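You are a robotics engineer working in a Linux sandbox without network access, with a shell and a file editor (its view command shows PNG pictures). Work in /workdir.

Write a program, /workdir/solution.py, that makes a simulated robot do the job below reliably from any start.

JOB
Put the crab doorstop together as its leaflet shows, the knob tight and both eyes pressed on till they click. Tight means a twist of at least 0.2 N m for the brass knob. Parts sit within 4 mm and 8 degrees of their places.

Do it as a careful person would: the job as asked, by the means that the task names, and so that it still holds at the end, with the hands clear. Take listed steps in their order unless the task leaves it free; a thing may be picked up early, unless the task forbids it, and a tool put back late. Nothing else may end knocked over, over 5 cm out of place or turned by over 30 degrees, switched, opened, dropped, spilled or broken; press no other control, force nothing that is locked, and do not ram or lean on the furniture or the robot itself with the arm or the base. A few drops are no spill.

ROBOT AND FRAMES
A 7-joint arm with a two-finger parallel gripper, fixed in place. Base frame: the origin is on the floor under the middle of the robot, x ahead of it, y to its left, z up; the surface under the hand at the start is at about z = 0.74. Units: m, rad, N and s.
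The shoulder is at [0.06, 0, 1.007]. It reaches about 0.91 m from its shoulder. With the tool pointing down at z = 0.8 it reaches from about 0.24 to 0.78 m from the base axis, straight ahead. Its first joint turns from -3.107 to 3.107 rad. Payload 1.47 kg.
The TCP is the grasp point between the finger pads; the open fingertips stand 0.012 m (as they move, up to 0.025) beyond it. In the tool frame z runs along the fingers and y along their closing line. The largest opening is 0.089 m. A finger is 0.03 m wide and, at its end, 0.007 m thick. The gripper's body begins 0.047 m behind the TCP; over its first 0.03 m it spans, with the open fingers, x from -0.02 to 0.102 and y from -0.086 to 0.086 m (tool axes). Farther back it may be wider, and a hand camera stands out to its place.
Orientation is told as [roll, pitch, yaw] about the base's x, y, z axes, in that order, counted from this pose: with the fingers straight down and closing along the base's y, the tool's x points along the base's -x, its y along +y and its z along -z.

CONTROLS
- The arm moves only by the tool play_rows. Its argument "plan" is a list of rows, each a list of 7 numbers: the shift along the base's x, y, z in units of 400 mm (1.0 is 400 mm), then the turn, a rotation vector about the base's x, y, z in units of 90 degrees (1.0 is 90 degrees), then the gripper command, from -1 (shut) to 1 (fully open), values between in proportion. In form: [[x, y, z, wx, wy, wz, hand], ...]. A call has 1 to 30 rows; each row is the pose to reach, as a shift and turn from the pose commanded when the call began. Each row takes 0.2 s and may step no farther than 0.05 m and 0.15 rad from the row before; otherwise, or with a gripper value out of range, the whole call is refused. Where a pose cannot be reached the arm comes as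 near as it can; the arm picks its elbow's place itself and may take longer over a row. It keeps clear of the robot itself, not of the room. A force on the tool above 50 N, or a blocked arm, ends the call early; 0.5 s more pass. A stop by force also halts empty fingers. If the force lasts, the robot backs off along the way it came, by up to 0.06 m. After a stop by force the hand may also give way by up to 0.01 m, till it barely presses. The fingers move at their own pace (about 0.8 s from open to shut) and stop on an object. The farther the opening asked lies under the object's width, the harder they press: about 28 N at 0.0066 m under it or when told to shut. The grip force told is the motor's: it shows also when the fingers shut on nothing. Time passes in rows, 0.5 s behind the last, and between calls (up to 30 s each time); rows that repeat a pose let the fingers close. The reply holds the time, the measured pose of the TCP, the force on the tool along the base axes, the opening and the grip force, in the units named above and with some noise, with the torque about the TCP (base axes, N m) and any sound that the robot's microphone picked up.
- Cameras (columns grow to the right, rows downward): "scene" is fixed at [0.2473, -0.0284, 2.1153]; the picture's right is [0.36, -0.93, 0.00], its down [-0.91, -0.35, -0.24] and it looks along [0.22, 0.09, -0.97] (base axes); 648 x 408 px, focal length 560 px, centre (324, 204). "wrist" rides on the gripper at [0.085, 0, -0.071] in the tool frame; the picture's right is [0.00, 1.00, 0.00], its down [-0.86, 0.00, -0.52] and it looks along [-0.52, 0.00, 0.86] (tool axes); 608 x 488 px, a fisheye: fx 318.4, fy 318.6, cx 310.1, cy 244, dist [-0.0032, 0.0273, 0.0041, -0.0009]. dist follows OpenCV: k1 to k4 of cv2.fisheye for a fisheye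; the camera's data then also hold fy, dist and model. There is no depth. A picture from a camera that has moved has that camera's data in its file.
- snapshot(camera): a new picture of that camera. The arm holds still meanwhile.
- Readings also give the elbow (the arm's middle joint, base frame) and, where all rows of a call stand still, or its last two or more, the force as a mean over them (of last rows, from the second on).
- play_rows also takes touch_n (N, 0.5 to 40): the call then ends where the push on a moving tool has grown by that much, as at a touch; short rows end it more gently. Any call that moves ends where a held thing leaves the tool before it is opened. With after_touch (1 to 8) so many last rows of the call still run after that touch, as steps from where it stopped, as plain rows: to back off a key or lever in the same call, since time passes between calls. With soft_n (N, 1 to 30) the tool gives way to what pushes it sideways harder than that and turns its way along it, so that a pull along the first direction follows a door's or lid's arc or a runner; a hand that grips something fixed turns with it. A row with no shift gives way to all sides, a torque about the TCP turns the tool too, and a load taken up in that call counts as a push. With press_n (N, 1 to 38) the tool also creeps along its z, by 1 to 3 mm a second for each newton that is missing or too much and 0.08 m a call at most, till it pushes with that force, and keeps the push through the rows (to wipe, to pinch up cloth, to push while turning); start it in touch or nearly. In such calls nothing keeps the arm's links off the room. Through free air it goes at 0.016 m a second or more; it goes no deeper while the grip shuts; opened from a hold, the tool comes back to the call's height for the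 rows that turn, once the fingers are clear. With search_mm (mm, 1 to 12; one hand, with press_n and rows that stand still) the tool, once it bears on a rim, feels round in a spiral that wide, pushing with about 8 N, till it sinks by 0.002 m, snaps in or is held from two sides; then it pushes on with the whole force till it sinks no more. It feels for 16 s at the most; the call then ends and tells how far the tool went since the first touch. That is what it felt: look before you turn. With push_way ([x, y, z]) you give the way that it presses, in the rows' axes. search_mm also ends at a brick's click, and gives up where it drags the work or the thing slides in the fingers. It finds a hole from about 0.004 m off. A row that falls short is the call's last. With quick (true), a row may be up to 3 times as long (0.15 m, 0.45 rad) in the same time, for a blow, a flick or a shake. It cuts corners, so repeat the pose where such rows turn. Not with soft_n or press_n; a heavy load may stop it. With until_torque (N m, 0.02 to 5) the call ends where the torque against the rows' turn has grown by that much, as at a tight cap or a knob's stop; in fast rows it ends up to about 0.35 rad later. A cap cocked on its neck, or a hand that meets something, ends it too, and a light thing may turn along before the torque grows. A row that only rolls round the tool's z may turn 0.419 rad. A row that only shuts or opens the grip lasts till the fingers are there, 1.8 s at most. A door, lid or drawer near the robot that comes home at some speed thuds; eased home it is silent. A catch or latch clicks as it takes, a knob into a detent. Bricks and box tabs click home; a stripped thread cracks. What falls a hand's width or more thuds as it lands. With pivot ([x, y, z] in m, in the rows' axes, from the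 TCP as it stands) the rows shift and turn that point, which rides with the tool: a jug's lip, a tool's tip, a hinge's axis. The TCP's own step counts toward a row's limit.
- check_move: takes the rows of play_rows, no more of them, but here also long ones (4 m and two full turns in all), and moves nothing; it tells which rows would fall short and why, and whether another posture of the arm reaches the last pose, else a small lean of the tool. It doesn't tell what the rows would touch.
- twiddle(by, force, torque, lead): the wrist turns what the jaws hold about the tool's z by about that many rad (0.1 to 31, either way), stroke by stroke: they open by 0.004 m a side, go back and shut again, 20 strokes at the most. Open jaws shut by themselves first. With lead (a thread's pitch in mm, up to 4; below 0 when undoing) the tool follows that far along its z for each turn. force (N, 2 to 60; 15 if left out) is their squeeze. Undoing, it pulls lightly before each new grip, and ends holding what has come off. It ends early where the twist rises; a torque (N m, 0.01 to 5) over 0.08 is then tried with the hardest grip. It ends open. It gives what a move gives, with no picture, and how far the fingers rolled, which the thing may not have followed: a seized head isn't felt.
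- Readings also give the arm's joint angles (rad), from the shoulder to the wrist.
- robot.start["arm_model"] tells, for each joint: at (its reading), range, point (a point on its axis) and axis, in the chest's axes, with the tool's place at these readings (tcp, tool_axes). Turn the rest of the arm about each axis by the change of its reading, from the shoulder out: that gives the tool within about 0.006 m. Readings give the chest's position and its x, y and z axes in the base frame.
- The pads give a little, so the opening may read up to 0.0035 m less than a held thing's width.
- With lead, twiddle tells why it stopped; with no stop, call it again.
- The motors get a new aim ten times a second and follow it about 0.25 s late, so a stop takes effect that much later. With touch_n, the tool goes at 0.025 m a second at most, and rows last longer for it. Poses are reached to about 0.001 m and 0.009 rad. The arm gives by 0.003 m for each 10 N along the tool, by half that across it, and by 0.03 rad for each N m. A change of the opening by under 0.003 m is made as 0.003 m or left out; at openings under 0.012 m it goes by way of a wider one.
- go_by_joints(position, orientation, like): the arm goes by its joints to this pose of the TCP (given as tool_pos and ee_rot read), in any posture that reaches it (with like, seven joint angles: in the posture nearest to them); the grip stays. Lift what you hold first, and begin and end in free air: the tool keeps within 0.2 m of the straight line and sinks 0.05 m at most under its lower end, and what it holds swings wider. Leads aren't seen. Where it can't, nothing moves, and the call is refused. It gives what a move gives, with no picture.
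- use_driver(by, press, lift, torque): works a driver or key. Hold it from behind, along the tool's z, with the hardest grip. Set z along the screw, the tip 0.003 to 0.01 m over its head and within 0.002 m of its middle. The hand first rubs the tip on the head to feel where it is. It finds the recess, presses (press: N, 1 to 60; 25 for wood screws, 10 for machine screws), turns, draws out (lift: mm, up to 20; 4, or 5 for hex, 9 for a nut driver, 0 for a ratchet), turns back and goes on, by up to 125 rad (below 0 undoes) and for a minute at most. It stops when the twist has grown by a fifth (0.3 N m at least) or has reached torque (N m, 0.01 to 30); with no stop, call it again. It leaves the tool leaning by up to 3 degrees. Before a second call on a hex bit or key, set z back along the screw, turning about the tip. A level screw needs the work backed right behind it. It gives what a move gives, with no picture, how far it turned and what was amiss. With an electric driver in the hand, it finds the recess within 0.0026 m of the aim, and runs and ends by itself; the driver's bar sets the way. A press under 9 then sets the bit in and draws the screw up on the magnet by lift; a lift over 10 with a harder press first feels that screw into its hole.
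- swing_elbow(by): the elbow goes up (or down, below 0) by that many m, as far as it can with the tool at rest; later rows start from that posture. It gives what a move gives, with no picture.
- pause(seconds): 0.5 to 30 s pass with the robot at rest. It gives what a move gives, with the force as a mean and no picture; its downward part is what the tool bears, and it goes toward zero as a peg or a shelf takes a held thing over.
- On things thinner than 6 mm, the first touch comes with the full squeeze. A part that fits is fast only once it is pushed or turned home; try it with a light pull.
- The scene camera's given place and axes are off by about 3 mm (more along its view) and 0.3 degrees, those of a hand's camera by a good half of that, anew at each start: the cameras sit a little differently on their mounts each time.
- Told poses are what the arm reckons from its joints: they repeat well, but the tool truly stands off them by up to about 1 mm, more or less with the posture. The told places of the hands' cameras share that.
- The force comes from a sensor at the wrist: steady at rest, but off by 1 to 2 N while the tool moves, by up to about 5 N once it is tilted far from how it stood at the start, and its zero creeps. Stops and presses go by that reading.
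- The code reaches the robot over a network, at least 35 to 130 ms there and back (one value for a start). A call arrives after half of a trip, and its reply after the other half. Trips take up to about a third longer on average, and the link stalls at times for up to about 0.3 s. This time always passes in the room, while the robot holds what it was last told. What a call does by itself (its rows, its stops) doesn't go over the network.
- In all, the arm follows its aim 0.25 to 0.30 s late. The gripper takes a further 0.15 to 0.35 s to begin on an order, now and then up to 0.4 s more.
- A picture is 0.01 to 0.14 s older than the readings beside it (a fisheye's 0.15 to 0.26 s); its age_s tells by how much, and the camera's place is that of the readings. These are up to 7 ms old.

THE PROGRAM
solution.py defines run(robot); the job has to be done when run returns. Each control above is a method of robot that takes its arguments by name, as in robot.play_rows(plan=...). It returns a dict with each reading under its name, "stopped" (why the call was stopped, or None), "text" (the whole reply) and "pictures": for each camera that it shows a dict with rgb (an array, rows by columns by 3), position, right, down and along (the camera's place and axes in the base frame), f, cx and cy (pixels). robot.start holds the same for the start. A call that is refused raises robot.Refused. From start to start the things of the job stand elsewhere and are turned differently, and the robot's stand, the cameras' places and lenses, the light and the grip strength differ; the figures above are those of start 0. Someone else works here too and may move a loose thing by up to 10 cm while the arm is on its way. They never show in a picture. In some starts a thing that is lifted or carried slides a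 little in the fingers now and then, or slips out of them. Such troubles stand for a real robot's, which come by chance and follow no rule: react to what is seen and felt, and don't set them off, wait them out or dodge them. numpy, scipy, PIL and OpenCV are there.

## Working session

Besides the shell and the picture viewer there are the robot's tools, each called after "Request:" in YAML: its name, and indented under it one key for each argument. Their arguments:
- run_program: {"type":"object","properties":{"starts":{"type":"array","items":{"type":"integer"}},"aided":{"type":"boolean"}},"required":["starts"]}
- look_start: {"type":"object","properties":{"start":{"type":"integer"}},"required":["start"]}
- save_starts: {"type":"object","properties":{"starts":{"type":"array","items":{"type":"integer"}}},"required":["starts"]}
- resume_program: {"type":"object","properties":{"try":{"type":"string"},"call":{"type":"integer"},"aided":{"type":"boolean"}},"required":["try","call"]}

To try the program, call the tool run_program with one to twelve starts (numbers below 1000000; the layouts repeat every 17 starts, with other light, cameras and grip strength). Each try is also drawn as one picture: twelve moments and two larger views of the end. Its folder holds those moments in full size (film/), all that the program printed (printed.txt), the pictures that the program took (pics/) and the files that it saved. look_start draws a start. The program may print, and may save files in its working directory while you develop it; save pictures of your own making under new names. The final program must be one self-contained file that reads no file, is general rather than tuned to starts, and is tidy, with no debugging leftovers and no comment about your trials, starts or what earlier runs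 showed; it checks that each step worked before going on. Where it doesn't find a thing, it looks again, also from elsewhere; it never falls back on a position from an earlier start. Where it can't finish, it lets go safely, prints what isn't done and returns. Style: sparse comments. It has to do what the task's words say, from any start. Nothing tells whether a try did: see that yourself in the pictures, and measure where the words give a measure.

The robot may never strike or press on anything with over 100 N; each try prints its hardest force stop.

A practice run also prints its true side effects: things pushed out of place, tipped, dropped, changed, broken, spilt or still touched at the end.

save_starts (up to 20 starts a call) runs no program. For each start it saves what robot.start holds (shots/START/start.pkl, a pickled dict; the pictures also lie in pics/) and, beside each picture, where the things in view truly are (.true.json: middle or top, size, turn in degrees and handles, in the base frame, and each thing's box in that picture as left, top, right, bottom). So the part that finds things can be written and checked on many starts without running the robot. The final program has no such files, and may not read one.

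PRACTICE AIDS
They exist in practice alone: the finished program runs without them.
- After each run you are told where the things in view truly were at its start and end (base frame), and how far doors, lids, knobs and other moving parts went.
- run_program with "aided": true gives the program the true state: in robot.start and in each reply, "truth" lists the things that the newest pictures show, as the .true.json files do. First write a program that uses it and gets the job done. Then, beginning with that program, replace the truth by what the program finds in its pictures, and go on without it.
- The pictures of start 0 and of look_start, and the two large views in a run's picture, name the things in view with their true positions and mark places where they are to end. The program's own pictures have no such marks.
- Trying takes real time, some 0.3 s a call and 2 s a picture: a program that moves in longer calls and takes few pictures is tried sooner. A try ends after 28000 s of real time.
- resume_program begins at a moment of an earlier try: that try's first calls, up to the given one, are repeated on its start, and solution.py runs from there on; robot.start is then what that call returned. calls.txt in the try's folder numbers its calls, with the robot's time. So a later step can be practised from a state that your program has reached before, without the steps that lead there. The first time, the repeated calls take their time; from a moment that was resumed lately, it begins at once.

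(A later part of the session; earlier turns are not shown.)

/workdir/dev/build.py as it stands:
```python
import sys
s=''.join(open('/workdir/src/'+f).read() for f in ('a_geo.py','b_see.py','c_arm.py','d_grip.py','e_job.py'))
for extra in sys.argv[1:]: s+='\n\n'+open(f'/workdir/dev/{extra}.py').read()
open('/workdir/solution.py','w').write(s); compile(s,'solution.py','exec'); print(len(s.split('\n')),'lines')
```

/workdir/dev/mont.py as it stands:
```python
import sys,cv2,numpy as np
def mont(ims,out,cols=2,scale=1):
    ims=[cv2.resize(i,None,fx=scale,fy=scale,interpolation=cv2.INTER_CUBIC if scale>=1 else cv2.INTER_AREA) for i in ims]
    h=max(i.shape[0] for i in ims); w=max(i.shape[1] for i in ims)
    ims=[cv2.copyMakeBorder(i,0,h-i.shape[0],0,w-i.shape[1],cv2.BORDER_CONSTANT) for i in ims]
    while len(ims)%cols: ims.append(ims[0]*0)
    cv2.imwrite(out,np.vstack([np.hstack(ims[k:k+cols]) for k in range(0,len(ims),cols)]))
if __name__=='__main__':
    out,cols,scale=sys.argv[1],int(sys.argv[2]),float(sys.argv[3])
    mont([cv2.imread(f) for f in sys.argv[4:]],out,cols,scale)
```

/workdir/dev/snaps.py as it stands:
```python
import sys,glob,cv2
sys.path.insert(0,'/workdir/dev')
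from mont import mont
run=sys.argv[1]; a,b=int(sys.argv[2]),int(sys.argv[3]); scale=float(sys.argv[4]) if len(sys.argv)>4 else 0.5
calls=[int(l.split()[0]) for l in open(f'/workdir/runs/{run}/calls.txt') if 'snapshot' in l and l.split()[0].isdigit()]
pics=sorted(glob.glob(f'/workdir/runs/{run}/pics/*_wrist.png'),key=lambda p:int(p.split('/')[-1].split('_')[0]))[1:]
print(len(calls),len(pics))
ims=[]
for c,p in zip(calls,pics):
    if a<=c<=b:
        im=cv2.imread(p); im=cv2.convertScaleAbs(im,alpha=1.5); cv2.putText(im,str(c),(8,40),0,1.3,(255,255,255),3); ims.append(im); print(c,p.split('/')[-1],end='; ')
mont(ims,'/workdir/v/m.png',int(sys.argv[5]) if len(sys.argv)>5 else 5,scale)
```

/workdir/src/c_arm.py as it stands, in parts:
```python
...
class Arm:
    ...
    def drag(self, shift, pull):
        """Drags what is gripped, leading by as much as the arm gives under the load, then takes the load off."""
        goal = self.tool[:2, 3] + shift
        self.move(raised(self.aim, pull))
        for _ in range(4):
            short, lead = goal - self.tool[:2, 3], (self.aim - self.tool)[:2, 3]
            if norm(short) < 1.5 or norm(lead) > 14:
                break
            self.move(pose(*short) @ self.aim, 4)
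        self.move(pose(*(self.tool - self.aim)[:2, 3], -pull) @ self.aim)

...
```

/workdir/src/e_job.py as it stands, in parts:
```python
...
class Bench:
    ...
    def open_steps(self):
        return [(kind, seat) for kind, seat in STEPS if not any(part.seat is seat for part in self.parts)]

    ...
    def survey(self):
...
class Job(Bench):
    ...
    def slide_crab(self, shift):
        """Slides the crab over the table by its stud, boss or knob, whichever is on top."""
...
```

Request:
run_program:
  starts: [202,204,205,207,208,209]
  aided: true

```text
start 202: the program ran to its end; ended at 1064 s after 610 calls; force stops 0; side effects: none; picture: runs/050_start202/film.png
truly, at the start (base frame, m): walking leg middle [0.608, 0.345, 0.775], turned 178.0 degrees; swimming paddle middle [0.609, 0.31, 0.769], turned 178.0 degrees; walking leg middle [0.606, 0.275, 0.775], turned 178.0 degrees; pincer middle [0.596, 0.24, 0.778], turned 178.0 degrees; walking leg middle [0.604, 0.205, 0.775], turned 178.0 degrees; walking leg middle [0.631, -0.152, 0.775], turned 149.0 degrees; pincer middle [0.605, -0.177, 0.778], turned 149.0 degrees; walking leg middle [0.595, -0.212, 0.775], turned 149.0 degrees; walking leg middle [0.578, -0.242, 0.775], turned 149.0 degrees; swimming paddle middle [0.561, -0.273, 0.769], turned 149.0 degrees; carapace middle [0.745, 0.317, 0.752], turned -86.0 degrees; brass knob middle [0.627, -0.056, 0.751], turned -63.0 degrees; crab eye middle [0.808, -0.231, 0.752], turned -75.0 degrees; crab eye middle [0.768, -0.297, 0.752], turned -60.0 degrees; peg board middle [0.586, -0.207, 0.755], turned -121.0 degrees
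truly, at the end (base frame, m): walking leg middle [0.763, 0.131, 0.769], turned 63.0 degrees; swimming paddle middle [0.792, -0.012, 0.763], turned -30.0 degrees; walking leg middle [0.722, 0.146, 0.769], turned 88.0 degrees; pincer middle [0.637, 0.096, 0.772], turned 152.0 degrees; walking leg middle [0.681, 0.134, 0.769], turned 115.0 degrees; walking leg middle [0.681, -0.054, 0.769], turned -115.0 degrees; pincer middle [0.638, -0.017, 0.772], turned -152.0 degrees; walking leg middle [0.723, -0.065, 0.769], turned -88.0 degrees; walking leg middle [0.763, -0.051, 0.769], turned -62.0 degrees; swimming paddle middle [0.792, 0.092, 0.763], turned 30.0 degrees; carapace middle [0.721, 0.039, 0.782], turned -90.0 degrees; brass knob middle [0.72, 0.04, 0.806], turned -17.0 degrees; crab eye middle [0.679, 0.022, 0.796], turned 166.0 degrees; crab eye middle [0.679, 0.056, 0.796], turned -14.0 degrees; peg board middle [0.596, 0.275, 0.755], turned -92.0 degrees; green pane middle [0.575, 0.49, 0.795], turned 0.0 degrees
The crab doorstop is together.

start 204: the program ran to its end; ended at 1115 s after 632 calls; force stops 0; side effects: none; picture: runs/050_start204/film.png
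truly, at the start (base frame, m): walking leg middle [0.557, 0.413, 0.775], turned -163.0 degrees; swimming paddle middle [0.569, 0.38, 0.769], turned -163.0 degrees; walking leg middle [0.578, 0.346, 0.775], turned -163.0 degrees; pincer middle [0.579, 0.31, 0.778], turned -163.0 degrees; walking leg middle [0.598, 0.279, 0.775], turned -163.0 degrees; walking leg middle [0.569, -0.148, 0.775], turned -155.0 degrees; pincer middle [0.575, -0.183, 0.778], turned -155.0 degrees; walking leg middle [0.598, -0.211, 0.775], turned -155.0 degrees; walking leg middle [0.613, -0.243, 0.775], turned -155.0 degrees; swimming paddle middle [0.629, -0.274, 0.769], turned -155.0 degrees; carapace middle [0.728, 0.292, 0.752], turned -89.0 degrees; brass knob middle [0.732, -0.178, 0.751], turned -108.0 degrees; crab eye middle [0.771, -0.275, 0.752], turned -86.0 degrees; crab eye middle [0.726, -0.299, 0.752], turned -117.0 degrees; peg board middle [0.568, 0.343, 0.755], turned -73.0 degrees; green pane middle [0.575, 0.49, 0.795], turned 0.0 degrees
truly, at the end (base frame, m): walking leg middle [0.745, 0.122, 0.769], turned 61.0 degrees; swimming paddle middle [0.775, 0.083, 0.763], turned 30.0 degrees; walking leg middle [0.704, 0.136, 0.769], turned 87.0 degrees; pincer middle [0.62, 0.086, 0.772], turned 152.0 degrees; walking leg middle [0.663, 0.124, 0.769], turned 113.0 degrees; walking leg middle [0.667, -0.064, 0.769], turned -114.0 degrees; pincer middle [0.622, -0.028, 0.772], turned -151.0 degrees; walking leg middle [0.711, -0.075, 0.769], turned -83.0 degrees; walking leg middle [0.749, -0.06, 0.769], turned -61.0 degrees; swimming paddle middle [0.777, -0.02, 0.763], turned -29.0 degrees; carapace middle [0.704, 0.03, 0.782], turned -89.0 degrees; brass knob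 middle [0.703, 0.03, 0.806], turned -138.0 degrees; crab eye middle [0.662, 0.046, 0.796], turned 45.0 degrees; crab eye middle [0.662, 0.012, 0.796], turned 16.0 degrees; peg board middle [0.568, 0.343, 0.755], turned -73.0 degrees; green pane middle [0.575, 0.49, 0.795], turned 0.0 degrees
SLIDE asked [-15. -10.] went [-13.84  -9.21] turn 0.6
The crab doorstop is together.

start 205: the program ran to its end; ended at 1365 s after 804 calls; force stops 0; side effects: none; picture: runs/050_start205/film.png
truly, at the start (base frame, m): walking leg middle [0.461, 0.309, 0.775], turned -151.0 degrees; swimming paddle middle [0.479, 0.279, 0.769], turned -151.0 degrees; walking leg middle [0.495, 0.248, 0.775], turned -151.0 degrees; pincer middle [0.504, 0.213, 0.778], turned -151.0 degrees; walking leg middle [0.529, 0.187, 0.775], turned -151.0 degrees; walking leg middle [0.541, -0.156, 0.775], turned 176.0 degrees; pincer middle [0.529, -0.19, 0.778], turned 176.0 degrees; walking leg middle [0.536, -0.226, 0.775], turned 176.0 degrees; walking leg middle [0.534, -0.26, 0.775], turned 176.0 degrees; swimming paddle middle [0.533, -0.295, 0.769], turned 176.0 degrees; carapace middle [0.744, 0.349, 0.752], turned -102.0 degrees; brass knob middle [0.777, -0.082, 0.751], turned -106.0 degrees; crab eye middle [0.806, -0.251, 0.752], turned -83.0 degrees; crab eye middle [0.7, -0.309, 0.752], turned -87.0 degrees; peg board middle [0.526, -0.225, 0.755], turned -94.0 degrees
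truly, at the end (base frame, m): walking leg middle [0.733, 0.122, 0.769], turned 63.0 degrees; swimming paddle middle [0.763, 0.084, 0.763], turned 32.0 degrees; walking leg middle [0.692, 0.136, 0.769], turned 89.0 degrees; pincer middle [0.609, 0.086, 0.772], turned 152.0 degrees; walking leg middle [0.651, 0.124, 0.769], turned 116.0 degrees; walking leg middle [0.654, -0.064, 0.769], turned -114.0 degrees; pincer middle [0.611, -0.028, 0.772], turned -151.0 degrees; walking leg middle [0.696, -0.075, 0.769], turned -87.0 degrees; walking leg middle [0.737, -0.06, 0.769], turned -61.0 degrees; swimming paddle middle [0.765, -0.02, 0.763], turned -29.0 degrees; carapace middle [0.693, 0.031, 0.782], turned -89.0 degrees; brass knob middle [0.692, 0.031, 0.806], turned -134.0 degrees; crab eye middle [0.651, 0.013, 0.796], turned -82.0 degrees; crab eye middle [0.65, 0.047, 0.796], turned -43.0 degrees; peg board middle [0.486, 0.243, 0.755], turned -61.0 degrees; green pane middle [0.575, 0.49, 0.795], turned 0.0 degrees
SLIDE asked [-30. -10.] went [-28.15  -9.44] turn 1.3
The crab doorstop is together.

start 207: the program ran to its end; ended at 1195 s after 670 calls; force stops 0; side effects: none; picture: runs/050_start207/film.png
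truly, at the start (base frame, m): walking leg middle [0.524, 0.253, 0.775], turned -156.0 degrees; swimming paddle middle [0.539, 0.222, 0.769], turned -156.0 degrees; walking leg middle [0.552, 0.189, 0.775], turned -156.0 degrees; pincer middle [0.557, 0.153, 0.778], turned -156.0 degrees; walking leg middle [0.58, 0.125, 0.775], turned -156.0 degrees; walking leg middle [0.65, -0.119, 0.775], turned 158.0 degrees; pincer middle [0.628, -0.148, 0.778], turned 158.0 degrees; walking leg middle [0.624, -0.184, 0.775], turned 158.0 degrees; walking leg middle [0.61, -0.216, 0.775], turned 158.0 degrees; swimming paddle middle [0.598, -0.249, 0.769], turned 158.0 degrees; carapace middle [0.731, 0.314, 0.752], turned -91.0 degrees; brass knob middle [0.757, -0.197, 0.751], turned -88.0 degrees; crab eye middle [0.764, -0.143, 0.752], turned -121.0 degrees; crab eye middle [0.811, -0.274, 0.752], turned -75.0 degrees; peg board middle [0.614, -0.18, 0.755], turned -112.0 degrees
truly, at the end (base frame, m): walking leg middle [0.753, 0.131, 0.769], turned 65.0 degrees; swimming paddle middle [0.781, -0.015, 0.763], turned -35.0 degrees; walking leg middle [0.714, 0.145, 0.769], turned 88.0 degrees; pincer middle [0.63, 0.098, 0.772], turned 151.0 degrees; walking leg middle [0.672, 0.134, 0.769], turned 115.0 degrees; walking leg middle [0.669, -0.053, 0.769], turned -119.0 degrees; pincer middle [0.628, -0.015, 0.772], turned -153.0 degrees; walking leg middle [0.71, -0.066, 0.769], turned -91.0 degrees; walking leg middle [0.753, -0.052, 0.769], turned -63.0 degrees; swimming paddle middle [0.782, 0.092, 0.763], turned 33.0 degrees; carapace middle [0.712, 0.04, 0.782], turned -92.0 degrees; brass knob middle [0.711, 0.04, 0.806], turned -99.0 degrees; crab eye middle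 [0.639, -0.041, 0.747], turned -55.0 degrees; crab eye middle [0.669, 0.025, 0.796], turned -44.0 degrees; peg board middle [0.542, 0.185, 0.755], turned -66.0 degrees; peg board middle [0.614, -0.18, 0.755], turned -112.0 degrees
SLIDE asked [-15.   5.] went [-13.61   4.32] turn -0.4
SLIDE asked [ 5. -5.] went [ 5.63 -4.51] turn -0.5
Stopped: there is no way to move the eye. Not done: eye.

start 208: the program ran to its end; ended at 1092 s after 636 calls; force stops 0; side effects: none; picture: runs/050_start208/film.png
truly, at the start (base frame, m): walking leg middle [0.526, 0.24, 0.775], turned 154.0 degrees; swimming paddle middle [0.512, 0.208, 0.769], turned 154.0 degrees; walking leg middle [0.495, 0.177, 0.775], turned 154.0 degrees; pincer middle [0.471, 0.15, 0.778], turned 154.0 degrees; walking leg middle [0.464, 0.114, 0.775], turned 154.0 degrees; walking leg middle [0.488, -0.13, 0.775], turned -168.0 degrees; pincer middle [0.486, -0.166, 0.778], turned -168.0 degrees; walking leg middle [0.503, -0.199, 0.775], turned -168.0 degrees; walking leg middle [0.51, -0.233, 0.775], turned -168.0 degrees; swimming paddle middle [0.519, -0.267, 0.769], turned -168.0 degrees; carapace middle [0.672, 0.26, 0.752], turned -91.0 degrees; brass knob middle [0.652, -0.147, 0.751], turned -53.0 degrees; crab eye middle [0.798, -0.262, 0.752], turned -83.0 degrees; crab eye middle [0.71, -0.325, 0.752], turned -108.0 degrees; peg board middle [0.486, 0.182, 0.755], turned -116.0 degrees; peg board middle [0.493, -0.201, 0.755], turned -78.0 degrees
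truly, at the end (base frame, m): walking leg middle [0.694, 0.131, 0.769], turned 90.0 degrees; swimming paddle middle [0.766, 0.08, 0.763], turned 33.0 degrees; walking leg middle [0.653, 0.118, 0.769], turned 117.0 degrees; pincer middle [0.612, 0.079, 0.772], turned 155.0 degrees; walking leg middle [0.735, 0.119, 0.769], turned 65.0 degrees; walking leg middle [0.659, -0.069, 0.769], turned -114.0 degrees; pincer middle [0.616, -0.034, 0.772], turned -149.0 degrees; walking leg middle [0.702, -0.079, 0.769], turned -86.0 degrees; walking leg middle [0.742, -0.064, 0.769], turned -60.0 degrees; swimming paddle middle [0.77, -0.023, 0.763], turned -28.0 degrees; carapace middle [0.696, 0.026, 0.782], turned -88.0 degrees; brass knob middle [0.696, 0.026, 0.806], turned -84.0 degrees; crab eye middle [0.654, 0.007, 0.796], turned -79.0 degrees; crab eye middle [0.653, 0.041, 0.796], turned 166.0 degrees; peg board middle [0.486, 0.182, 0.755], turned -116.0 degrees; green pane middle [0.575, 0.49, 0.795], turned 0.0 degrees
SLIDE asked [-25. -15.] went [-23.78 -14.34] turn 1.8
The crab doorstop is together.

start 209: the program ran to its end; ended at 1205 s after 713 calls; force stops 0; side effects: none; picture: runs/050_start209/film.png
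truly, at the start (base frame, m): walking leg middle [0.522, 0.289, 0.775], turned -151.0 degrees; swimming paddle middle [0.541, 0.259, 0.769], turned -151.0 degrees; walking leg middle [0.556, 0.228, 0.775], turned -151.0 degrees; pincer middle [0.565, 0.192, 0.778], turned -151.0 degrees; walking leg middle [0.591, 0.166, 0.775], turned -151.0 degrees; walking leg middle [0.605, -0.146, 0.775], turned 145.0 degrees; pincer middle [0.577, -0.17, 0.778], turned 145.0 degrees; walking leg middle [0.565, -0.204, 0.775], turned 145.0 degrees; walking leg middle [0.545, -0.232, 0.775], turned 145.0 degrees; swimming paddle middle [0.526, -0.262, 0.769], turned 145.0 degrees; carapace middle [0.741, 0.245, 0.752], turned -95.0 degrees; brass knob middle [0.795, -0.095, 0.751], turned -84.0 degrees; crab eye middle [0.699, -0.168, 0.752], turned -53.0 degrees; crab eye middle [0.713, -0.285, 0.752], turned -114.0 degrees; peg board middle [0.556, -0.198, 0.755], turned -125.0 degrees; crab belly middle [0.72, 0.04, 0.775], turned -90.0 degrees
truly, at the end (base frame, m): walking leg middle [0.758, 0.105, 0.769], turned 61.0 degrees; swimming paddle middle [0.786, -0.037, 0.763], turned -30.0 degrees; walking leg middle [0.718, 0.119, 0.769], turned 88.0 degrees; pincer middle [0.632, 0.07, 0.772], turned 152.0 degrees; walking leg middle [0.676, 0.108, 0.769], turned 115.0 degrees; walking leg middle [0.675, -0.08, 0.769], turned -115.0 degrees; pincer middle [0.632, -0.042, 0.772], turned -152.0 degrees; walking leg middle [0.717, -0.092, 0.769], turned -88.0 degrees; walking leg middle [0.758, -0.077, 0.769], turned -62.0 degrees; swimming paddle middle [0.787, 0.065, 0.763], turned 30.0 degrees; carapace middle [0.715, 0.014, 0.782], turned -90.0 degrees; brass knob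 middle [0.715, 0.014, 0.806], turned -106.0 degrees; crab eye middle [0.673, 0.031, 0.796], turned 165.0 degrees; crab eye middle [0.672, -0.003, 0.796], turned -113.0 degrees; peg board middle [0.547, 0.222, 0.755], turned -61.0 degrees; green pane middle [0.575, 0.49, 0.795], turned 0.0 degrees
SLIDE asked [-10  20] went [-11.17  19.27] turn 1.9
SLIDE asked [ 10 -60] went [  5.99 -44.64] turn -2.1
The crab doorstop is together.
```

```bash
cd /workdir && grep -n -A60 "INJECT drop" runs/050_start207/trace.txt | cut -c1-230 | grep -v "touch_n\|press_n" | tail -70; echo =======; grep -n "drag tool\|SLIDE\|slide_crab" runs/050_start209/trace.txt | cut -c1-230
```

```text
207:[342   723] INJECT drop eye[665.5,-2.2,96.7,3.6,6.3,59.6]
208-[344   726] shut on 0.0
209-[344   726] recover
210-[345   727]  lose eye[665.5,-2.3,96.7,3.6,6.3,59.6]
212-[348   732]  survey
213-[357   742]   v53 track_crab shell[712.0,40.7,29.5,-0.0,0.0,-91.9] d [-0.36 -0.67 -0.46 -0.   -0.   -1.05] shows [0.87 1.  ] 171
214-[357   742]   look_round  135
215-[366   758]   seek eye [ 698.45 -102.12   15.  ] v 55 NONE None
216-[366   758]   look_round  135
217-[376   777]   seek eye [767.81 -32.72  15.  ] v 58 NONE None
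218-[376   777]   look_round  135
219-[386   804]   seek eye [653.65 -33.43  15.  ] v 61 eye[631.6,-50.5,5.9,33.8,99.4,110.4] [84.    0.94  0.96  1.  ]
220-[386   804]   found belly[711.4,40.0,-0.3,-0.0,-0.0,-92.0] leaflet[817.1,-17.5,0.0,0.0,0.0,-4.0] board[659.4,-197.9,0.0,0.0,0.0,157.8] board[587.7,204.7,0.0,-0.0,-0.0,-156.5] eye[810.7,-273.1,-0.0,-0.0,-0.0,-0.0] eye[631.6,-50
221-[386   804] pick eye[810.7,-273.1,-0.0,-0.0,-0.0,-0.0] grip(w15.5,awk21,[-4.4,2.5,30.2,166.0,-44.5,30.8])
222-[390   824]  v64 grasp eye[810.9,-273.5,-0.2,-0.0,0.0,0.0] d [ 0.26 -0.47 -0.19 -0.    0.    0.  ] shows [0.93 0.86] 27
224-[395   831]  shut on 15.2
226-[396   833] mount eye [17.0,-42.0,42.8,0.0,0.0,0.0]
227-[396   833]  lower [17.0,-42.0,42.8,0.0,0.0,0.0] 
228-[399   837]   v65 track_held eye[669.1,25.3,66.9,0.1,-0.1,28.4] d [ 0.04  0.04 -0.12  0.1   0.12  0.  ] shows [0.93 0.74] 27
229-[399   837]   v65 track_crab shell[712.2,40.5,29.8,-0.0,-0.0,-91.8] d [ 0.25  0.16 -0.16 -0.   -0.    0.05] shows [0.83 0.98] 151
232-[406   863]  press_home eye[669.6,24.8,42.6,-0.0,0.0,28.2]
233-[407   864]   shut on 0.0
238-[416   882]   -> True
239-[416   882]  confirm eye[669.6,24.8,42.6,-0.0,0.0,28.2] [17.0,-42.0,42.8,0.0,0.0,0.0]
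240-[418   883]   v66 confirm eye[670.3,24.6,42.9,-0.5,-1.4,27.8] d [ 0.45 -0.52  0.26 -0.79 -1.28 -0.34] shows [0.93 0.46] 42
241-[418   883] recover
243-[421   898]  survey
244-[430   909]   v68 track_crab shell[712.2,40.6,29.4,-0.0,0.0,-91.8] d [-0.09  0.05 -0.57 -0.    0.    0.05] shows [0.88 0.98] 160
245-[430   909]   found belly[711.7,39.8,-0.4,-0.0,-0.0,-91.9] leaflet[816.9,-17.5,0.0,0.0,0.0,-4.0] board[659.4,-197.9,0.0,0.0,0.0,157.8] board[587.7,204.7,0.0,-0.0,-0.0,-156.5] eye[631.6,-50.5,5.9,33.8,99.4,110.4]
246-[430   909] recover
247-[432   921]  survey
248-[434   925]   go_by_joints {} z 259.4 F [0.3 0.3 0.4] Tz 0.01 gap 0.0889 [-0.007, -0.284, 0.005, 2.241, 0.003, 1.185, -0.003]
249-[443   935]   v71 track_crab shell[712.3,40.6,29.6,-0.0,0.0,-91.8] d [-0.08  0.04 -0.44 -0.   -0.   -0.03] shows [0.85 1.  ] 159
250-[443   935]   found belly[711.7,39.9,-0.3,-0.0,-0.0,-92.0] leaflet[817.3,-17.6,0.0,0.0,0.0,-4.0] board[659.4,-197.9,0.0,0.0,0.0,157.8] board[587.7,204.7,0.0,-0.0,-0.0,-156.5] eye[631.6,-50.5,5.9,33.8,99.4,110.4]
251-[443   935] recover
252-[445   947]  survey
253-[454   958]   v74 track_crab shell[712.2,40.6,29.7,-0.0,0.0,-91.9] d [ 0.05 -0.01 -0.33 -0.   -0.   -0.13] shows [0.85 0.99] 161
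254-[454   958]   found belly[711.7,39.9,-0.2,-0.0,-0.0,-92.1] leaflet[817.0,-17.5,0.0,0.0,0.0,-4.0] board[659.4,-197.9,0.0,0.0,0.0,157.8] board[587.7,204.7,0.0,-0.0,-0.0,-156.5] eye[631.6,-50.5,5.9,33.8,99.4,110.4]
255-[454   958] recover
256-[456   970]  survey
257-[465   983]   v77 track_crab shell[712.3,40.6,29.6,-0.0,0.0,-92.0] d [-0.03  0.08 -0.38 -0.   -0.   -0.09] shows [0.84 1.  ] 159
258-[465   983]   found belly[711.8,39.9,-0.2,-0.0,-0.0,-92.2] leaflet[817.1,-17.4,0.0,0.0,0.0,-4.0] board[659.4,-197.9,0.0,0.0,0.0,157.8] board[587.7,204.7,0.0,-0.0,-0.0,-156.5] eye[631.6,-50.5,5.9,33.8,99.4,110.4]
259-[465   983] recover
260-[467   994]  survey
261-[476  1007]   v80 track_crab shell[712.1,40.6,29.6,-0.0,0.0,-92.0] d [-0.   -0.18 -0.37 -0.   -0.    0.05] shows [0.82 0.98] 161
262-[476  1007]   found belly[711.6,39.9,-0.2,-0.0,-0.0,-92.1] leaflet[817.2,-18.2,0.0,0.0,0.0,-4.0] board[659.4,-197.9,0.0,0.0,0.0,157.8] board[587.7,204.7,0.0,-0.0,-0.0,-156.5] eye[631.6,-50.5,5.9,33.8,99.4,110.4]
263-[476  1007] recover
264-[478  1019]  survey
265-[487  1030]   v83 track_crab shell[712.3,40.7,29.5,-0.0,0.0,-91.9] d [-0.04  0.13 -0.52 -0.   -0.    0.08] shows [0.86 1.  ] 159
266-[487  1030]   found belly[711.7,39.9,-0.4,-0.0,-0.0,-92.0] leaflet[817.1,-17.6,0.0,0.0,0.0,-4.0] board[659.4,-197.9,0.0,0.0,0.0,157.8] board[587.7,204.7,0.0,-0.0,-0.0,-156.5] eye[631.6,-50.5,5.9,33.8,99.4,110.4]
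267-[487  1030] recover
=======
231:[390   799] slide_crab 
235:[399   821]  drag tool [719.6   39.2   80.8  173.81 -46.75   1.77] aim [719.59  38.7   83.89] F [3.2, 1.8, -5.4] [0.21, -0.24, -0.1] gap 30.4
236:[400   822]  drag tool [712.7   46.7   80.9  173.16 -47.51   2.42] aim [709.59  58.7   83.89] F [7.8, -10.0, -6.1] [0.16, -0.28, 0.03] gap 30.4
237:[401   824]  drag tool [709.2   53.4   80.9  172.77 -48.06   2.32] aim [706.49  71.2   83.89] F [5.2, -13.7, -3.8] [-0.15, -0.04, 0.03] gap 30.0
238:[402   825]  drag tool [707.8   58.8   81.   173.57 -46.69   1.48] aim [709.2   53.4   80.89] F [-1.9, 5.9, -1.4] [-0.12, 0.04, -0.24] gap 30.4
241:[407   840] SLIDE asked [-10  20] went [-11.17  19.27] turn 1.9
242:[407   840] slide_crab 
246:[415   851]  drag tool [ 707.9    58.3    80.8  -179.93   -3.29   -2.16] aim [707.89  57.91  83.95] F [3.2, 2.4, -5.7] [-0.06, -0.06, 0.02] gap 31.2
247:[416   855]  drag tool [ 714.5    13.7    80.8  -179.3    -4.27   -1.05] aim [717.89  -2.09  83.95] F [-2.0, 15.7, -4.8] [0.13, 0.0, -0.06] gap 30.8
248:[417   856]  drag tool [ 714.4    13.8    80.8  -179.7    -3.83   -1.7 ] aim [714.5   13.7   80.95] F [-0.3, 1.0, -1.0] [0.23, 0.01, 0.26] gap 30.8
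252:[422   872] SLIDE asked [ 10 -60] went [  5.99 -44.64] turn -2.1
```

```bash
cd /workdir && tail -45 runs/050_start207/trace.txt | cut -c1-260; python dev/snaps.py 050_start207 520 700 0.42 6 >/dev/null
```

```text
[443   935] recover
[445   947]  survey
[454   958]   v74 track_crab shell[712.2,40.6,29.7,-0.0,0.0,-91.9] d [ 0.05 -0.01 -0.33 -0.   -0.   -0.13] shows [0.85 0.99] 161
[454   958]   found belly[711.7,39.9,-0.2,-0.0,-0.0,-92.1] leaflet[817.0,-17.5,0.0,0.0,0.0,-4.0] board[659.4,-197.9,0.0,0.0,0.0,157.8] board[587.7,204.7,0.0,-0.0,-0.0,-156.5] eye[631.6,-50.5,5.9,33.8,99.4,110.4]
[454   958] recover
[456   970]  survey
[465   983]   v77 track_crab shell[712.3,40.6,29.6,-0.0,0.0,-92.0] d [-0.03  0.08 -0.38 -0.   -0.   -0.09] shows [0.84 1.  ] 159
[465   983]   found belly[711.8,39.9,-0.2,-0.0,-0.0,-92.2] leaflet[817.1,-17.4,0.0,0.0,0.0,-4.0] board[659.4,-197.9,0.0,0.0,0.0,157.8] board[587.7,204.7,0.0,-0.0,-0.0,-156.5] eye[631.6,-50.5,5.9,33.8,99.4,110.4]
[465   983] recover
[467   994]  survey
[476  1007]   v80 track_crab shell[712.1,40.6,29.6,-0.0,0.0,-92.0] d [-0.   -0.18 -0.37 -0.   -0.    0.05] shows [0.82 0.98] 161
[476  1007]   found belly[711.6,39.9,-0.2,-0.0,-0.0,-92.1] leaflet[817.2,-18.2,0.0,0.0,0.0,-4.0] board[659.4,-197.9,0.0,0.0,0.0,157.8] board[587.7,204.7,0.0,-0.0,-0.0,-156.5] eye[631.6,-50.5,5.9,33.8,99.4,110.4]
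[476  1007] recover
[478  1019]  survey
[487  1030]   v83 track_crab shell[712.3,40.7,29.5,-0.0,0.0,-91.9] d [-0.04  0.13 -0.52 -0.   -0.    0.08] shows [0.86 1.  ] 159
[487  1030]   found belly[711.7,39.9,-0.4,-0.0,-0.0,-92.0] leaflet[817.1,-17.6,0.0,0.0,0.0,-4.0] board[659.4,-197.9,0.0,0.0,0.0,157.8] board[587.7,204.7,0.0,-0.0,-0.0,-156.5] eye[631.6,-50.5,5.9,33.8,99.4,110.4]
[487  1030] recover
[489  1041]  survey
[498  1052]   v86 track_crab shell[712.3,40.6,29.7,-0.0,0.0,-91.9] d [ 0.02  0.08 -0.3  -0.   -0.    0.03] shows [0.82 1.  ] 158
[498  1052]   found belly[711.8,39.9,-0.1,-0.0,-0.0,-92.0] leaflet[817.2,-17.5,0.0,0.0,0.0,-4.0] board[659.4,-197.9,0.0,0.0,0.0,157.8] board[587.7,204.7,0.0,-0.0,-0.0,-156.5] eye[631.6,-50.5,5.9,33.8,99.4,110.4]
[498  1052] recover
[500  1063]  survey
[509  1074]   v89 track_crab shell[712.3,40.7,29.6,-0.0,0.0,-91.8] d [-0.05 -0.   -0.42 -0.    0.    0.1 ] shows [0.83 1.  ] 161
[509  1074]   found belly[711.8,40.0,-0.2,-0.0,-0.0,-91.9] leaflet[817.3,-17.2,0.0,0.0,0.0,-4.0] board[659.4,-197.9,0.0,0.0,0.0,157.8] board[587.7,204.7,0.0,-0.0,-0.0,-156.5] eye[631.6,-50.5,5.9,33.8,99.4,110.4]
[509  1074] recover
[511  1084]  survey
[520  1095]   v92 track_crab shell[712.2,40.8,29.6,-0.0,0.0,-92.0] d [-0.12 -0.17 -0.41 -0.   -0.   -0.18] shows [0.81 0.99] 162
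[520  1095]   found belly[711.6,40.1,-0.2,-0.0,-0.0,-92.1] leaflet[817.1,-17.3,0.0,0.0,0.0,-4.0] board[659.4,-197.9,0.0,0.0,0.0,157.8] board[587.7,204.7,0.0,-0.0,-0.0,-156.5] eye[631.6,-50.5,5.9,33.8,99.4,110.4]
[520  1095] recover
[522  1106]  survey
[531  1117]   v95 track_crab shell[712.4,40.8,29.6,-0.0,0.0,-91.9] d [ 0.04  0.24 -0.36 -0.   -0.    0.08] shows [0.87 0.99] 157
[531  1117]   found belly[711.9,40.0,-0.2,-0.0,-0.0,-92.0] leaflet[817.2,-16.9,0.0,0.0,0.0,-4.0] board[659.4,-197.9,0.0,0.0,0.0,157.8] board[587.7,204.7,0.0,-0.0,-0.0,-156.5] eye[631.6,-50.5,5.9,33.8,99.4,110.4]
[531  1117] recover
[533  1128]  survey
[542  1139]   v98 track_crab shell[712.4,40.6,29.5,-0.0,0.0,-91.8] d [ 0.15 -0.06 -0.46 -0.   -0.    0.03] shows [0.83 0.99] 160
[542  1139]   found belly[711.8,39.9,-0.3,-0.0,-0.0,-92.0] leaflet[817.2,-16.9,0.0,0.0,0.0,-4.0] board[659.4,-197.9,0.0,0.0,0.0,157.8] board[587.7,204.7,0.0,-0.0,-0.0,-156.5] eye[631.6,-50.5,5.9,33.8,99.4,110.4]
[542  1139] recover
[544  1150]  survey
[553  1161]   v101 track_crab shell[712.5,40.9,29.6,-0.0,0.0,-92.0] d [-0.25  0.11 -0.43 -0.   -0.   -0.11] shows [0.82 1.  ] 159
[553  1161]   found belly[711.9,40.1,-0.3,-0.0,-0.0,-92.1] leaflet[817.3,-17.4,0.0,0.0,0.0,-4.0] board[659.4,-197.9,0.0,0.0,0.0,157.8] board[587.7,204.7,0.0,-0.0,-0.0,-156.5] eye[631.6,-50.5,5.9,33.8,99.4,110.4]
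[553  1161] recover
[555  1172]  survey
[564  1182]   v104 track_crab shell[712.2,40.5,29.5,-0.0,0.0,-91.9] d [ 0.42 -0.22 -0.49 -0.   -0.    0.07] shows [0.83 0.98] 161
[564  1182]   found belly[711.7,39.7,-0.3,-0.0,-0.0,-92.0] leaflet[817.2,-16.9,0.0,0.0,0.0,-4.0] board[659.4,-197.9,0.0,0.0,0.0,157.8] board[587.7,204.7,0.0,-0.0,-0.0,-156.5] eye[631.6,-50.5,5.9,33.8,99.4,110.4]
[567  1195] cpu 209
```

View /workdir/v/m.png

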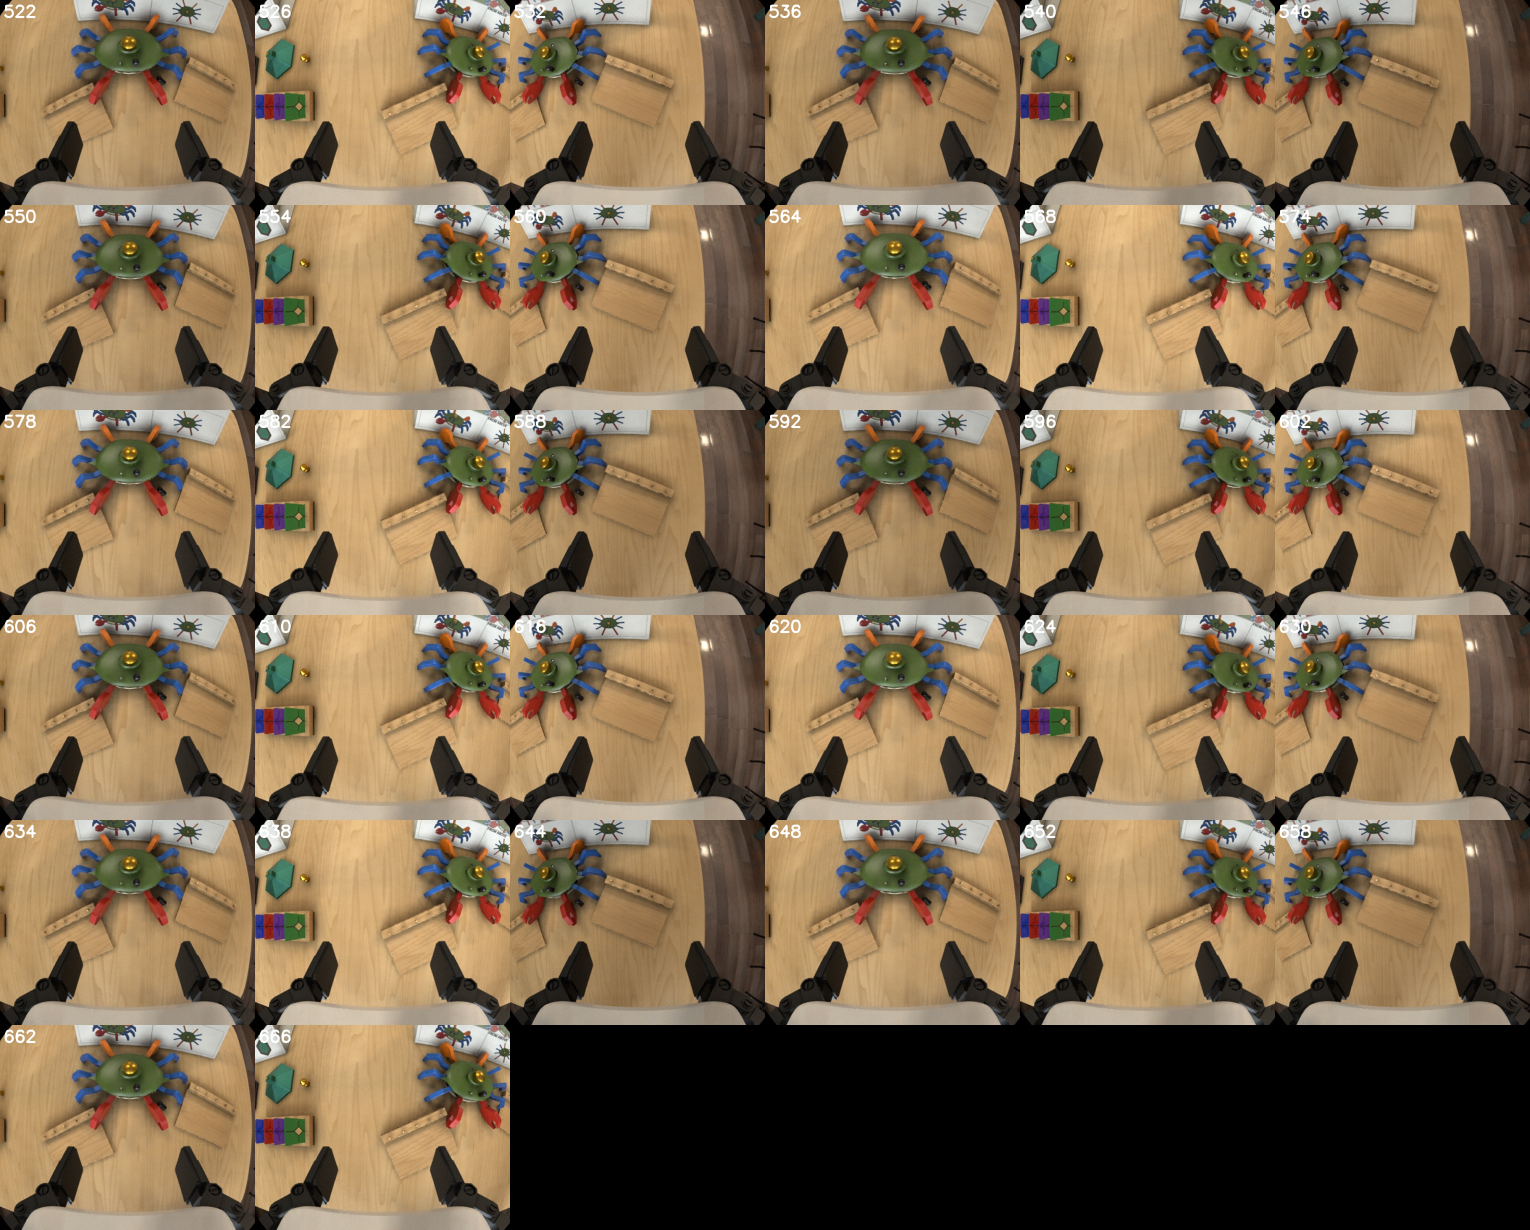

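```bash
cd /workdir && sed -i 's/if norm(short) < 1.5 or norm(lead) > 14:/if norm(short) < 1.5 or norm(lead) > 20:/' src/c_arm.py && grep -n -A10 "def drag" src/c_arm.py && python dev/build.py dev slide inj3
```

```text
140:    def drag(self, shift, pull):
141-        """Drags what is gripped, leading by as much as the arm gives under the load, then takes the load off."""
142-        goal = self.tool[:2, 3] + shift
143-        self.move(raised(self.aim, pull))
144-        for _ in range(4):
145-            short, lead = goal - self.tool[:2, 3], (self.aim - self.tool)[:2, 3]
146-            if norm(short) < 1.5 or norm(lead) > 20:
147-                break
148-            self.move(pose(*short) @ self.aim, 4)
149-        self.move(pose(*(self.tool - self.aim)[:2, 3], -pull) @ self.aim)
150-
1999 lines
```

Request:
run_program:
  starts: [209,204,205,302]
  aided: true

```text
start 209: the program ran to its end; ended at 1219 s after 720 calls; force stops 0; side effects: none; picture: runs/051_start209/film.png
truly, at the start (base frame, m): walking leg middle [0.522, 0.289, 0.775], turned -151.0 degrees; swimming paddle middle [0.541, 0.259, 0.769], turned -151.0 degrees; walking leg middle [0.556, 0.228, 0.775], turned -151.0 degrees; pincer middle [0.565, 0.192, 0.778], turned -151.0 degrees; walking leg middle [0.591, 0.166, 0.775], turned -151.0 degrees; walking leg middle [0.605, -0.146, 0.775], turned 145.0 degrees; pincer middle [0.577, -0.17, 0.778], turned 145.0 degrees; walking leg middle [0.565, -0.204, 0.775], turned 145.0 degrees; walking leg middle [0.545, -0.232, 0.775], turned 145.0 degrees; swimming paddle middle [0.526, -0.262, 0.769], turned 145.0 degrees; carapace middle [0.741, 0.245, 0.752], turned -95.0 degrees; brass knob middle [0.795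, -0.095, 0.751], turned -84.0 degrees; crab eye middle [0.699, -0.168, 0.752], turned -53.0 degrees; crab eye middle [0.713, -0.285, 0.752], turned -114.0 degrees; peg board middle [0.556, -0.198, 0.755], turned -125.0 degrees; crab belly middle [0.72, 0.04, 0.775], turned -90.0 degrees
truly, at the end (base frame, m): walking leg middle [0.764, 0.13, 0.769], turned 62.0 degrees; swimming paddle middle [0.792, -0.012, 0.763], turned -30.0 degrees; walking leg middle [0.723, 0.145, 0.769], turned 88.0 degrees; pincer middle [0.638, 0.096, 0.772], turned 152.0 degrees; walking leg middle [0.681, 0.133, 0.769], turned 115.0 degrees; walking leg middle [0.681, -0.054, 0.769], turned -115.0 degrees; pincer middle [0.638, -0.017, 0.772], turned -152.0 degrees; walking leg middle [0.722, -0.066, 0.769], turned -88.0 degrees; walking leg middle [0.763, -0.052, 0.769], turned -62.0 degrees; swimming paddle middle [0.792, 0.091, 0.763], turned 30.0 degrees; carapace middle [0.72, 0.04, 0.782], turned -90.0 degrees; brass knob middle [0.72, 0.04, 0.806], turned -114.0 degrees; crab eye middle [0.678, 0.057, 0.796], turned 108.0 degrees; crab eye middle [0.678, 0.023, 0.796], turned -105.0 degrees; peg board middle [0.547, 0.222, 0.755], turned -61.0 degrees; green pane middle [0.575, 0.49, 0.795], turned 0.0 degrees
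The crab doorstop is together.

start 204: the program ran to its end; ended at 1126 s after 656 calls; force stops 0; side effects: none; picture: runs/051_start204/film.png
truly, at the start (base frame, m): walking leg middle [0.557, 0.413, 0.775], turned -163.0 degrees; swimming paddle middle [0.569, 0.38, 0.769], turned -163.0 degrees; walking leg middle [0.578, 0.346, 0.775], turned -163.0 degrees; pincer middle [0.579, 0.31, 0.778], turned -163.0 degrees; walking leg middle [0.598, 0.279, 0.775], turned -163.0 degrees; walking leg middle [0.569, -0.148, 0.775], turned -155.0 degrees; pincer middle [0.575, -0.183, 0.778], turned -155.0 degrees; walking leg middle [0.598, -0.211, 0.775], turned -155.0 degrees; walking leg middle [0.613, -0.243, 0.775], turned -155.0 degrees; swimming paddle middle [0.629, -0.274, 0.769], turned -155.0 degrees; carapace middle [0.728, 0.292, 0.752], turned -89.0 degrees; brass knob middle [0.732, -0.178, 0.751], turned -108.0 degrees; crab eye middle [0.771, -0.275, 0.752], turned -86.0 degrees; crab eye middle [0.726, -0.299, 0.752], turned -117.0 degrees; peg board middle [0.568, 0.343, 0.755], turned -73.0 degrees; green pane middle [0.575, 0.49, 0.795], turned 0.0 degrees
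truly, at the end (base frame, m): walking leg middle [0.747, 0.123, 0.769], turned 63.0 degrees; swimming paddle middle [0.777, 0.083, 0.763], turned 31.0 degrees; walking leg middle [0.706, 0.137, 0.769], turned 89.0 degrees; pincer middle [0.622, 0.086, 0.772], turned 153.0 degrees; walking leg middle [0.665, 0.124, 0.769], turned 116.0 degrees; walking leg middle [0.668, -0.064, 0.769], turned -114.0 degrees; pincer middle [0.624, -0.027, 0.772], turned -150.0 degrees; walking leg middle [0.71, -0.075, 0.769], turned -87.0 degrees; walking leg middle [0.75, -0.059, 0.769], turned -61.0 degrees; swimming paddle middle [0.778, -0.019, 0.763], turned -29.0 degrees; carapace middle [0.706, 0.03, 0.782], turned -89.0 degrees; brass knob middle [0.705, 0.031, 0.806], turned -134.0 degrees; crab eye middle [0.663, 0.046, 0.796], turned 167.0 degrees; crab eye middle [0.664, 0.012, 0.796], turned -164.0 degrees; peg board middle [0.568, 0.343, 0.755], turned -73.0 degrees; green pane middle [0.575, 0.49, 0.795], turned 0.0 degrees
SLIDE asked [-15. -10.] went [-14.36  -8.86] turn 1.1
The crab doorstop is together.

start 205: the program ran to its end; ended at 1665 s after 973 calls; force stops 0; side effects: none; picture: runs/051_start205/film.png
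truly, at the start (base frame, m): walking leg middle [0.461, 0.309, 0.775], turned -151.0 degrees; swimming paddle middle [0.479, 0.279, 0.769], turned -151.0 degrees; walking leg middle [0.495, 0.248, 0.775], turned -151.0 degrees; pincer middle [0.504, 0.213, 0.778], turned -151.0 degrees; walking leg middle [0.529, 0.187, 0.775], turned -151.0 degrees; walking leg middle [0.541, -0.156, 0.775], turned 176.0 degrees; pincer middle [0.529, -0.19, 0.778], turned 176.0 degrees; walking leg middle [0.536, -0.226, 0.775], turned 176.0 degrees; walking leg middle [0.534, -0.26, 0.775], turned 176.0 degrees; swimming paddle middle [0.533, -0.295, 0.769], turned 176.0 degrees; carapace middle [0.744, 0.349, 0.752], turned -102.0 degrees; brass knob middle [0.777, -0.082, 0.751], turned -106.0 degrees; crab eye middle [0.806, -0.251, 0.752], turned -83.0 degrees; crab eye middle [0.7, -0.309, 0.752], turned -87.0 degrees; peg board middle [0.526, -0.225, 0.755], turned -94.0 degrees
truly, at the end (base frame, m): walking leg middle [0.734, 0.123, 0.769], turned 63.0 degrees; swimming paddle middle [0.763, 0.084, 0.763], turned 31.0 degrees; walking leg middle [0.693, 0.137, 0.769], turned 89.0 degrees; pincer middle [0.609, 0.086, 0.772], turned 153.0 degrees; walking leg middle [0.651, 0.125, 0.769], turned 116.0 degrees; walking leg middle [0.654, -0.063, 0.769], turned -114.0 degrees; pincer middle [0.611, -0.027, 0.772], turned -151.0 degrees; walking leg middle [0.696, -0.074, 0.769], turned -87.0 degrees; walking leg middle [0.737, -0.059, 0.769], turned -61.0 degrees; swimming paddle middle [0.766, -0.019, 0.763], turned -29.0 degrees; carapace middle [0.694, 0.031, 0.782], turned -89.0 degrees; brass knob middle [0.692, 0.031, 0.806], turned -132.0 degrees; crab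 eye middle [0.651, 0.014, 0.796], turned -157.0 degrees; crab eye middle [0.651, 0.048, 0.796], turned 41.0 degrees; peg board middle [0.486, 0.243, 0.755], turned -61.0 degrees; green pane middle [0.575, 0.49, 0.795], turned 0.0 degrees
SLIDE asked [-30. -10.] went [-27.87  -8.54] turn 0.9
The crab doorstop is together.

start 302: the program ran to its end; ended at 1201 s after 736 calls; force stops 0; side effects: none; picture: runs/051_start302/film.png
truly, at the start (base frame, m): walking leg middle [0.514, 0.397, 0.775], turned -159.0 degrees; swimming paddle middle [0.528, 0.365, 0.769], turned -159.0 degrees; walking leg middle [0.539, 0.332, 0.775], turned -159.0 degrees; pincer middle [0.543, 0.296, 0.778], turned -159.0 degrees; walking leg middle [0.564, 0.267, 0.775], turned -159.0 degrees; walking leg middle [0.538, -0.106, 0.775], turned 161.0 degrees; pincer middle [0.517, -0.136, 0.778], turned 161.0 degrees; walking leg middle [0.515, -0.172, 0.775], turned 161.0 degrees; walking leg middle [0.503, -0.205, 0.775], turned 161.0 degrees; swimming paddle middle [0.493, -0.239, 0.769], turned 161.0 degrees; carapace middle [0.723, 0.29, 0.752], turned -95.0 degrees; brass knob middle [0.644, -0.141, 0.751], turned -55.0 degrees; crab eye middle [0.807, -0.242, 0.752], turned -90.0 degrees; crab eye middle [0.793, -0.302, 0.752], turned -127.0 degrees; peg board middle [0.53, 0.328, 0.755], turned -69.0 degrees; green pane middle [0.575, 0.49, 0.795], turned 0.0 degrees
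truly, at the end (base frame, m): walking leg middle [0.751, 0.12, 0.769], turned 63.0 degrees; swimming paddle middle [0.781, 0.081, 0.763], turned 31.0 degrees; walking leg middle [0.709, 0.134, 0.769], turned 90.0 degrees; pincer middle [0.626, 0.083, 0.772], turned 153.0 degrees; walking leg middle [0.669, 0.121, 0.769], turned 116.0 degrees; walking leg middle [0.672, -0.067, 0.769], turned -114.0 degrees; pincer middle [0.629, -0.031, 0.772], turned -151.0 degrees; walking leg middle [0.714, -0.078, 0.769], turned -87.0 degrees; walking leg middle [0.755, -0.062, 0.769], turned -61.0 degrees; swimming paddle middle [0.783, -0.022, 0.763], turned -29.0 degrees; carapace middle [0.711, 0.028, 0.782], turned -88.0 degrees; brass knob middle [0.71, 0.028, 0.806], turned -101.0 degrees; crab eye middle [0.668, 0.043, 0.796], turned -163.0 degrees; crab eye middle [0.669, 0.009, 0.796], turned -134.0 degrees; peg board middle [0.53, 0.328, 0.755], turned -69.0 degrees; green pane middle [0.575, 0.49, 0.795], turned 0.0 degrees
SLIDE asked [-10. -10.] went [-10.36 -11.48] turn 1.3
The crab doorstop is together.
```

```bash
cd /workdir && cat > dev/slide3.py <<'E'
# dev: slides the finished crab by its knob
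_assemble = Job.assemble
def assemble(self):
    _assemble(self)
    for shift in ((-10, 20), (10, -60), (0, 40), (0, -10)):
        self.slide_crab(np.array(shift, float))
    self.survey()
    print('open steps', len(self.open_steps()))
Job.assemble = assemble
E
python dev/build.py dev slide slide3
```

```text
1990 lines
```

Request:
run_program:
  starts: [209]
  aided: true

```text
start 209: the program ran to its end; ended at 1049 s after 623 calls; force stops 0; side effects: none; picture: runs/052_start209/film.png
truly, at the start (base frame, m): walking leg middle [0.522, 0.289, 0.775], turned -151.0 degrees; swimming paddle middle [0.541, 0.259, 0.769], turned -151.0 degrees; walking leg middle [0.556, 0.228, 0.775], turned -151.0 degrees; pincer middle [0.565, 0.192, 0.778], turned -151.0 degrees; walking leg middle [0.591, 0.166, 0.775], turned -151.0 degrees; walking leg middle [0.605, -0.146, 0.775], turned 145.0 degrees; pincer middle [0.577, -0.17, 0.778], turned 145.0 degrees; walking leg middle [0.565, -0.204, 0.775], turned 145.0 degrees; walking leg middle [0.545, -0.232, 0.775], turned 145.0 degrees; swimming paddle middle [0.526, -0.262, 0.769], turned 145.0 degrees; carapace middle [0.741, 0.245, 0.752], turned -95.0 degrees; brass knob middle [0.795, -0.095, 0.751], turned -84.0 degrees; crab eye middle [0.699, -0.168, 0.752], turned -53.0 degrees; crab eye middle [0.713, -0.285, 0.752], turned -114.0 degrees; peg board middle [0.556, -0.198, 0.755], turned -125.0 degrees; crab belly middle [0.72, 0.04, 0.775], turned -90.0 degrees
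truly, at the end (base frame, m): walking leg middle [0.761, 0.123, 0.769], turned 63.0 degrees; swimming paddle middle [0.794, -0.019, 0.763], turned -28.0 degrees; walking leg middle [0.719, 0.136, 0.769], turned 90.0 degrees; pincer middle [0.636, 0.085, 0.772], turned 154.0 degrees; walking leg middle [0.678, 0.123, 0.769], turned 117.0 degrees; walking leg middle [0.684, -0.065, 0.769], turned -113.0 degrees; pincer middle [0.64, -0.029, 0.772], turned -150.0 degrees; walking leg middle [0.726, -0.075, 0.769], turned -87.0 degrees; walking leg middle [0.766, -0.059, 0.769], turned -60.0 degrees; swimming paddle middle [0.791, 0.084, 0.763], turned 31.0 degrees; carapace middle [0.72, 0.03, 0.782], turned -88.0 degrees; brass knob middle [0.72, 0.031, 0.806], turned -108.0 degrees; crab eye middle [0.677, 0.046, 0.796], turned -13.0 degrees; crab eye middle [0.678, 0.012, 0.796], turned -110.0 degrees; peg board middle [0.54, 0.229, 0.755], turned -59.0 degrees; green pane middle [0.575, 0.49, 0.795], turned 0.0 degrees
SLIDE asked [-10.  20.] went [-9.32 15.73] turn 6.1
SLIDE asked [ 10. -60.] went [  9.98 -62.41] turn -3.6
SLIDE asked [ 0. 40.] went [ 0.33 46.07] turn -0.6
SLIDE asked [  0. -10.] went [-1.   -8.27] turn -0.1
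open steps 0
The crab doorstop is together.
```

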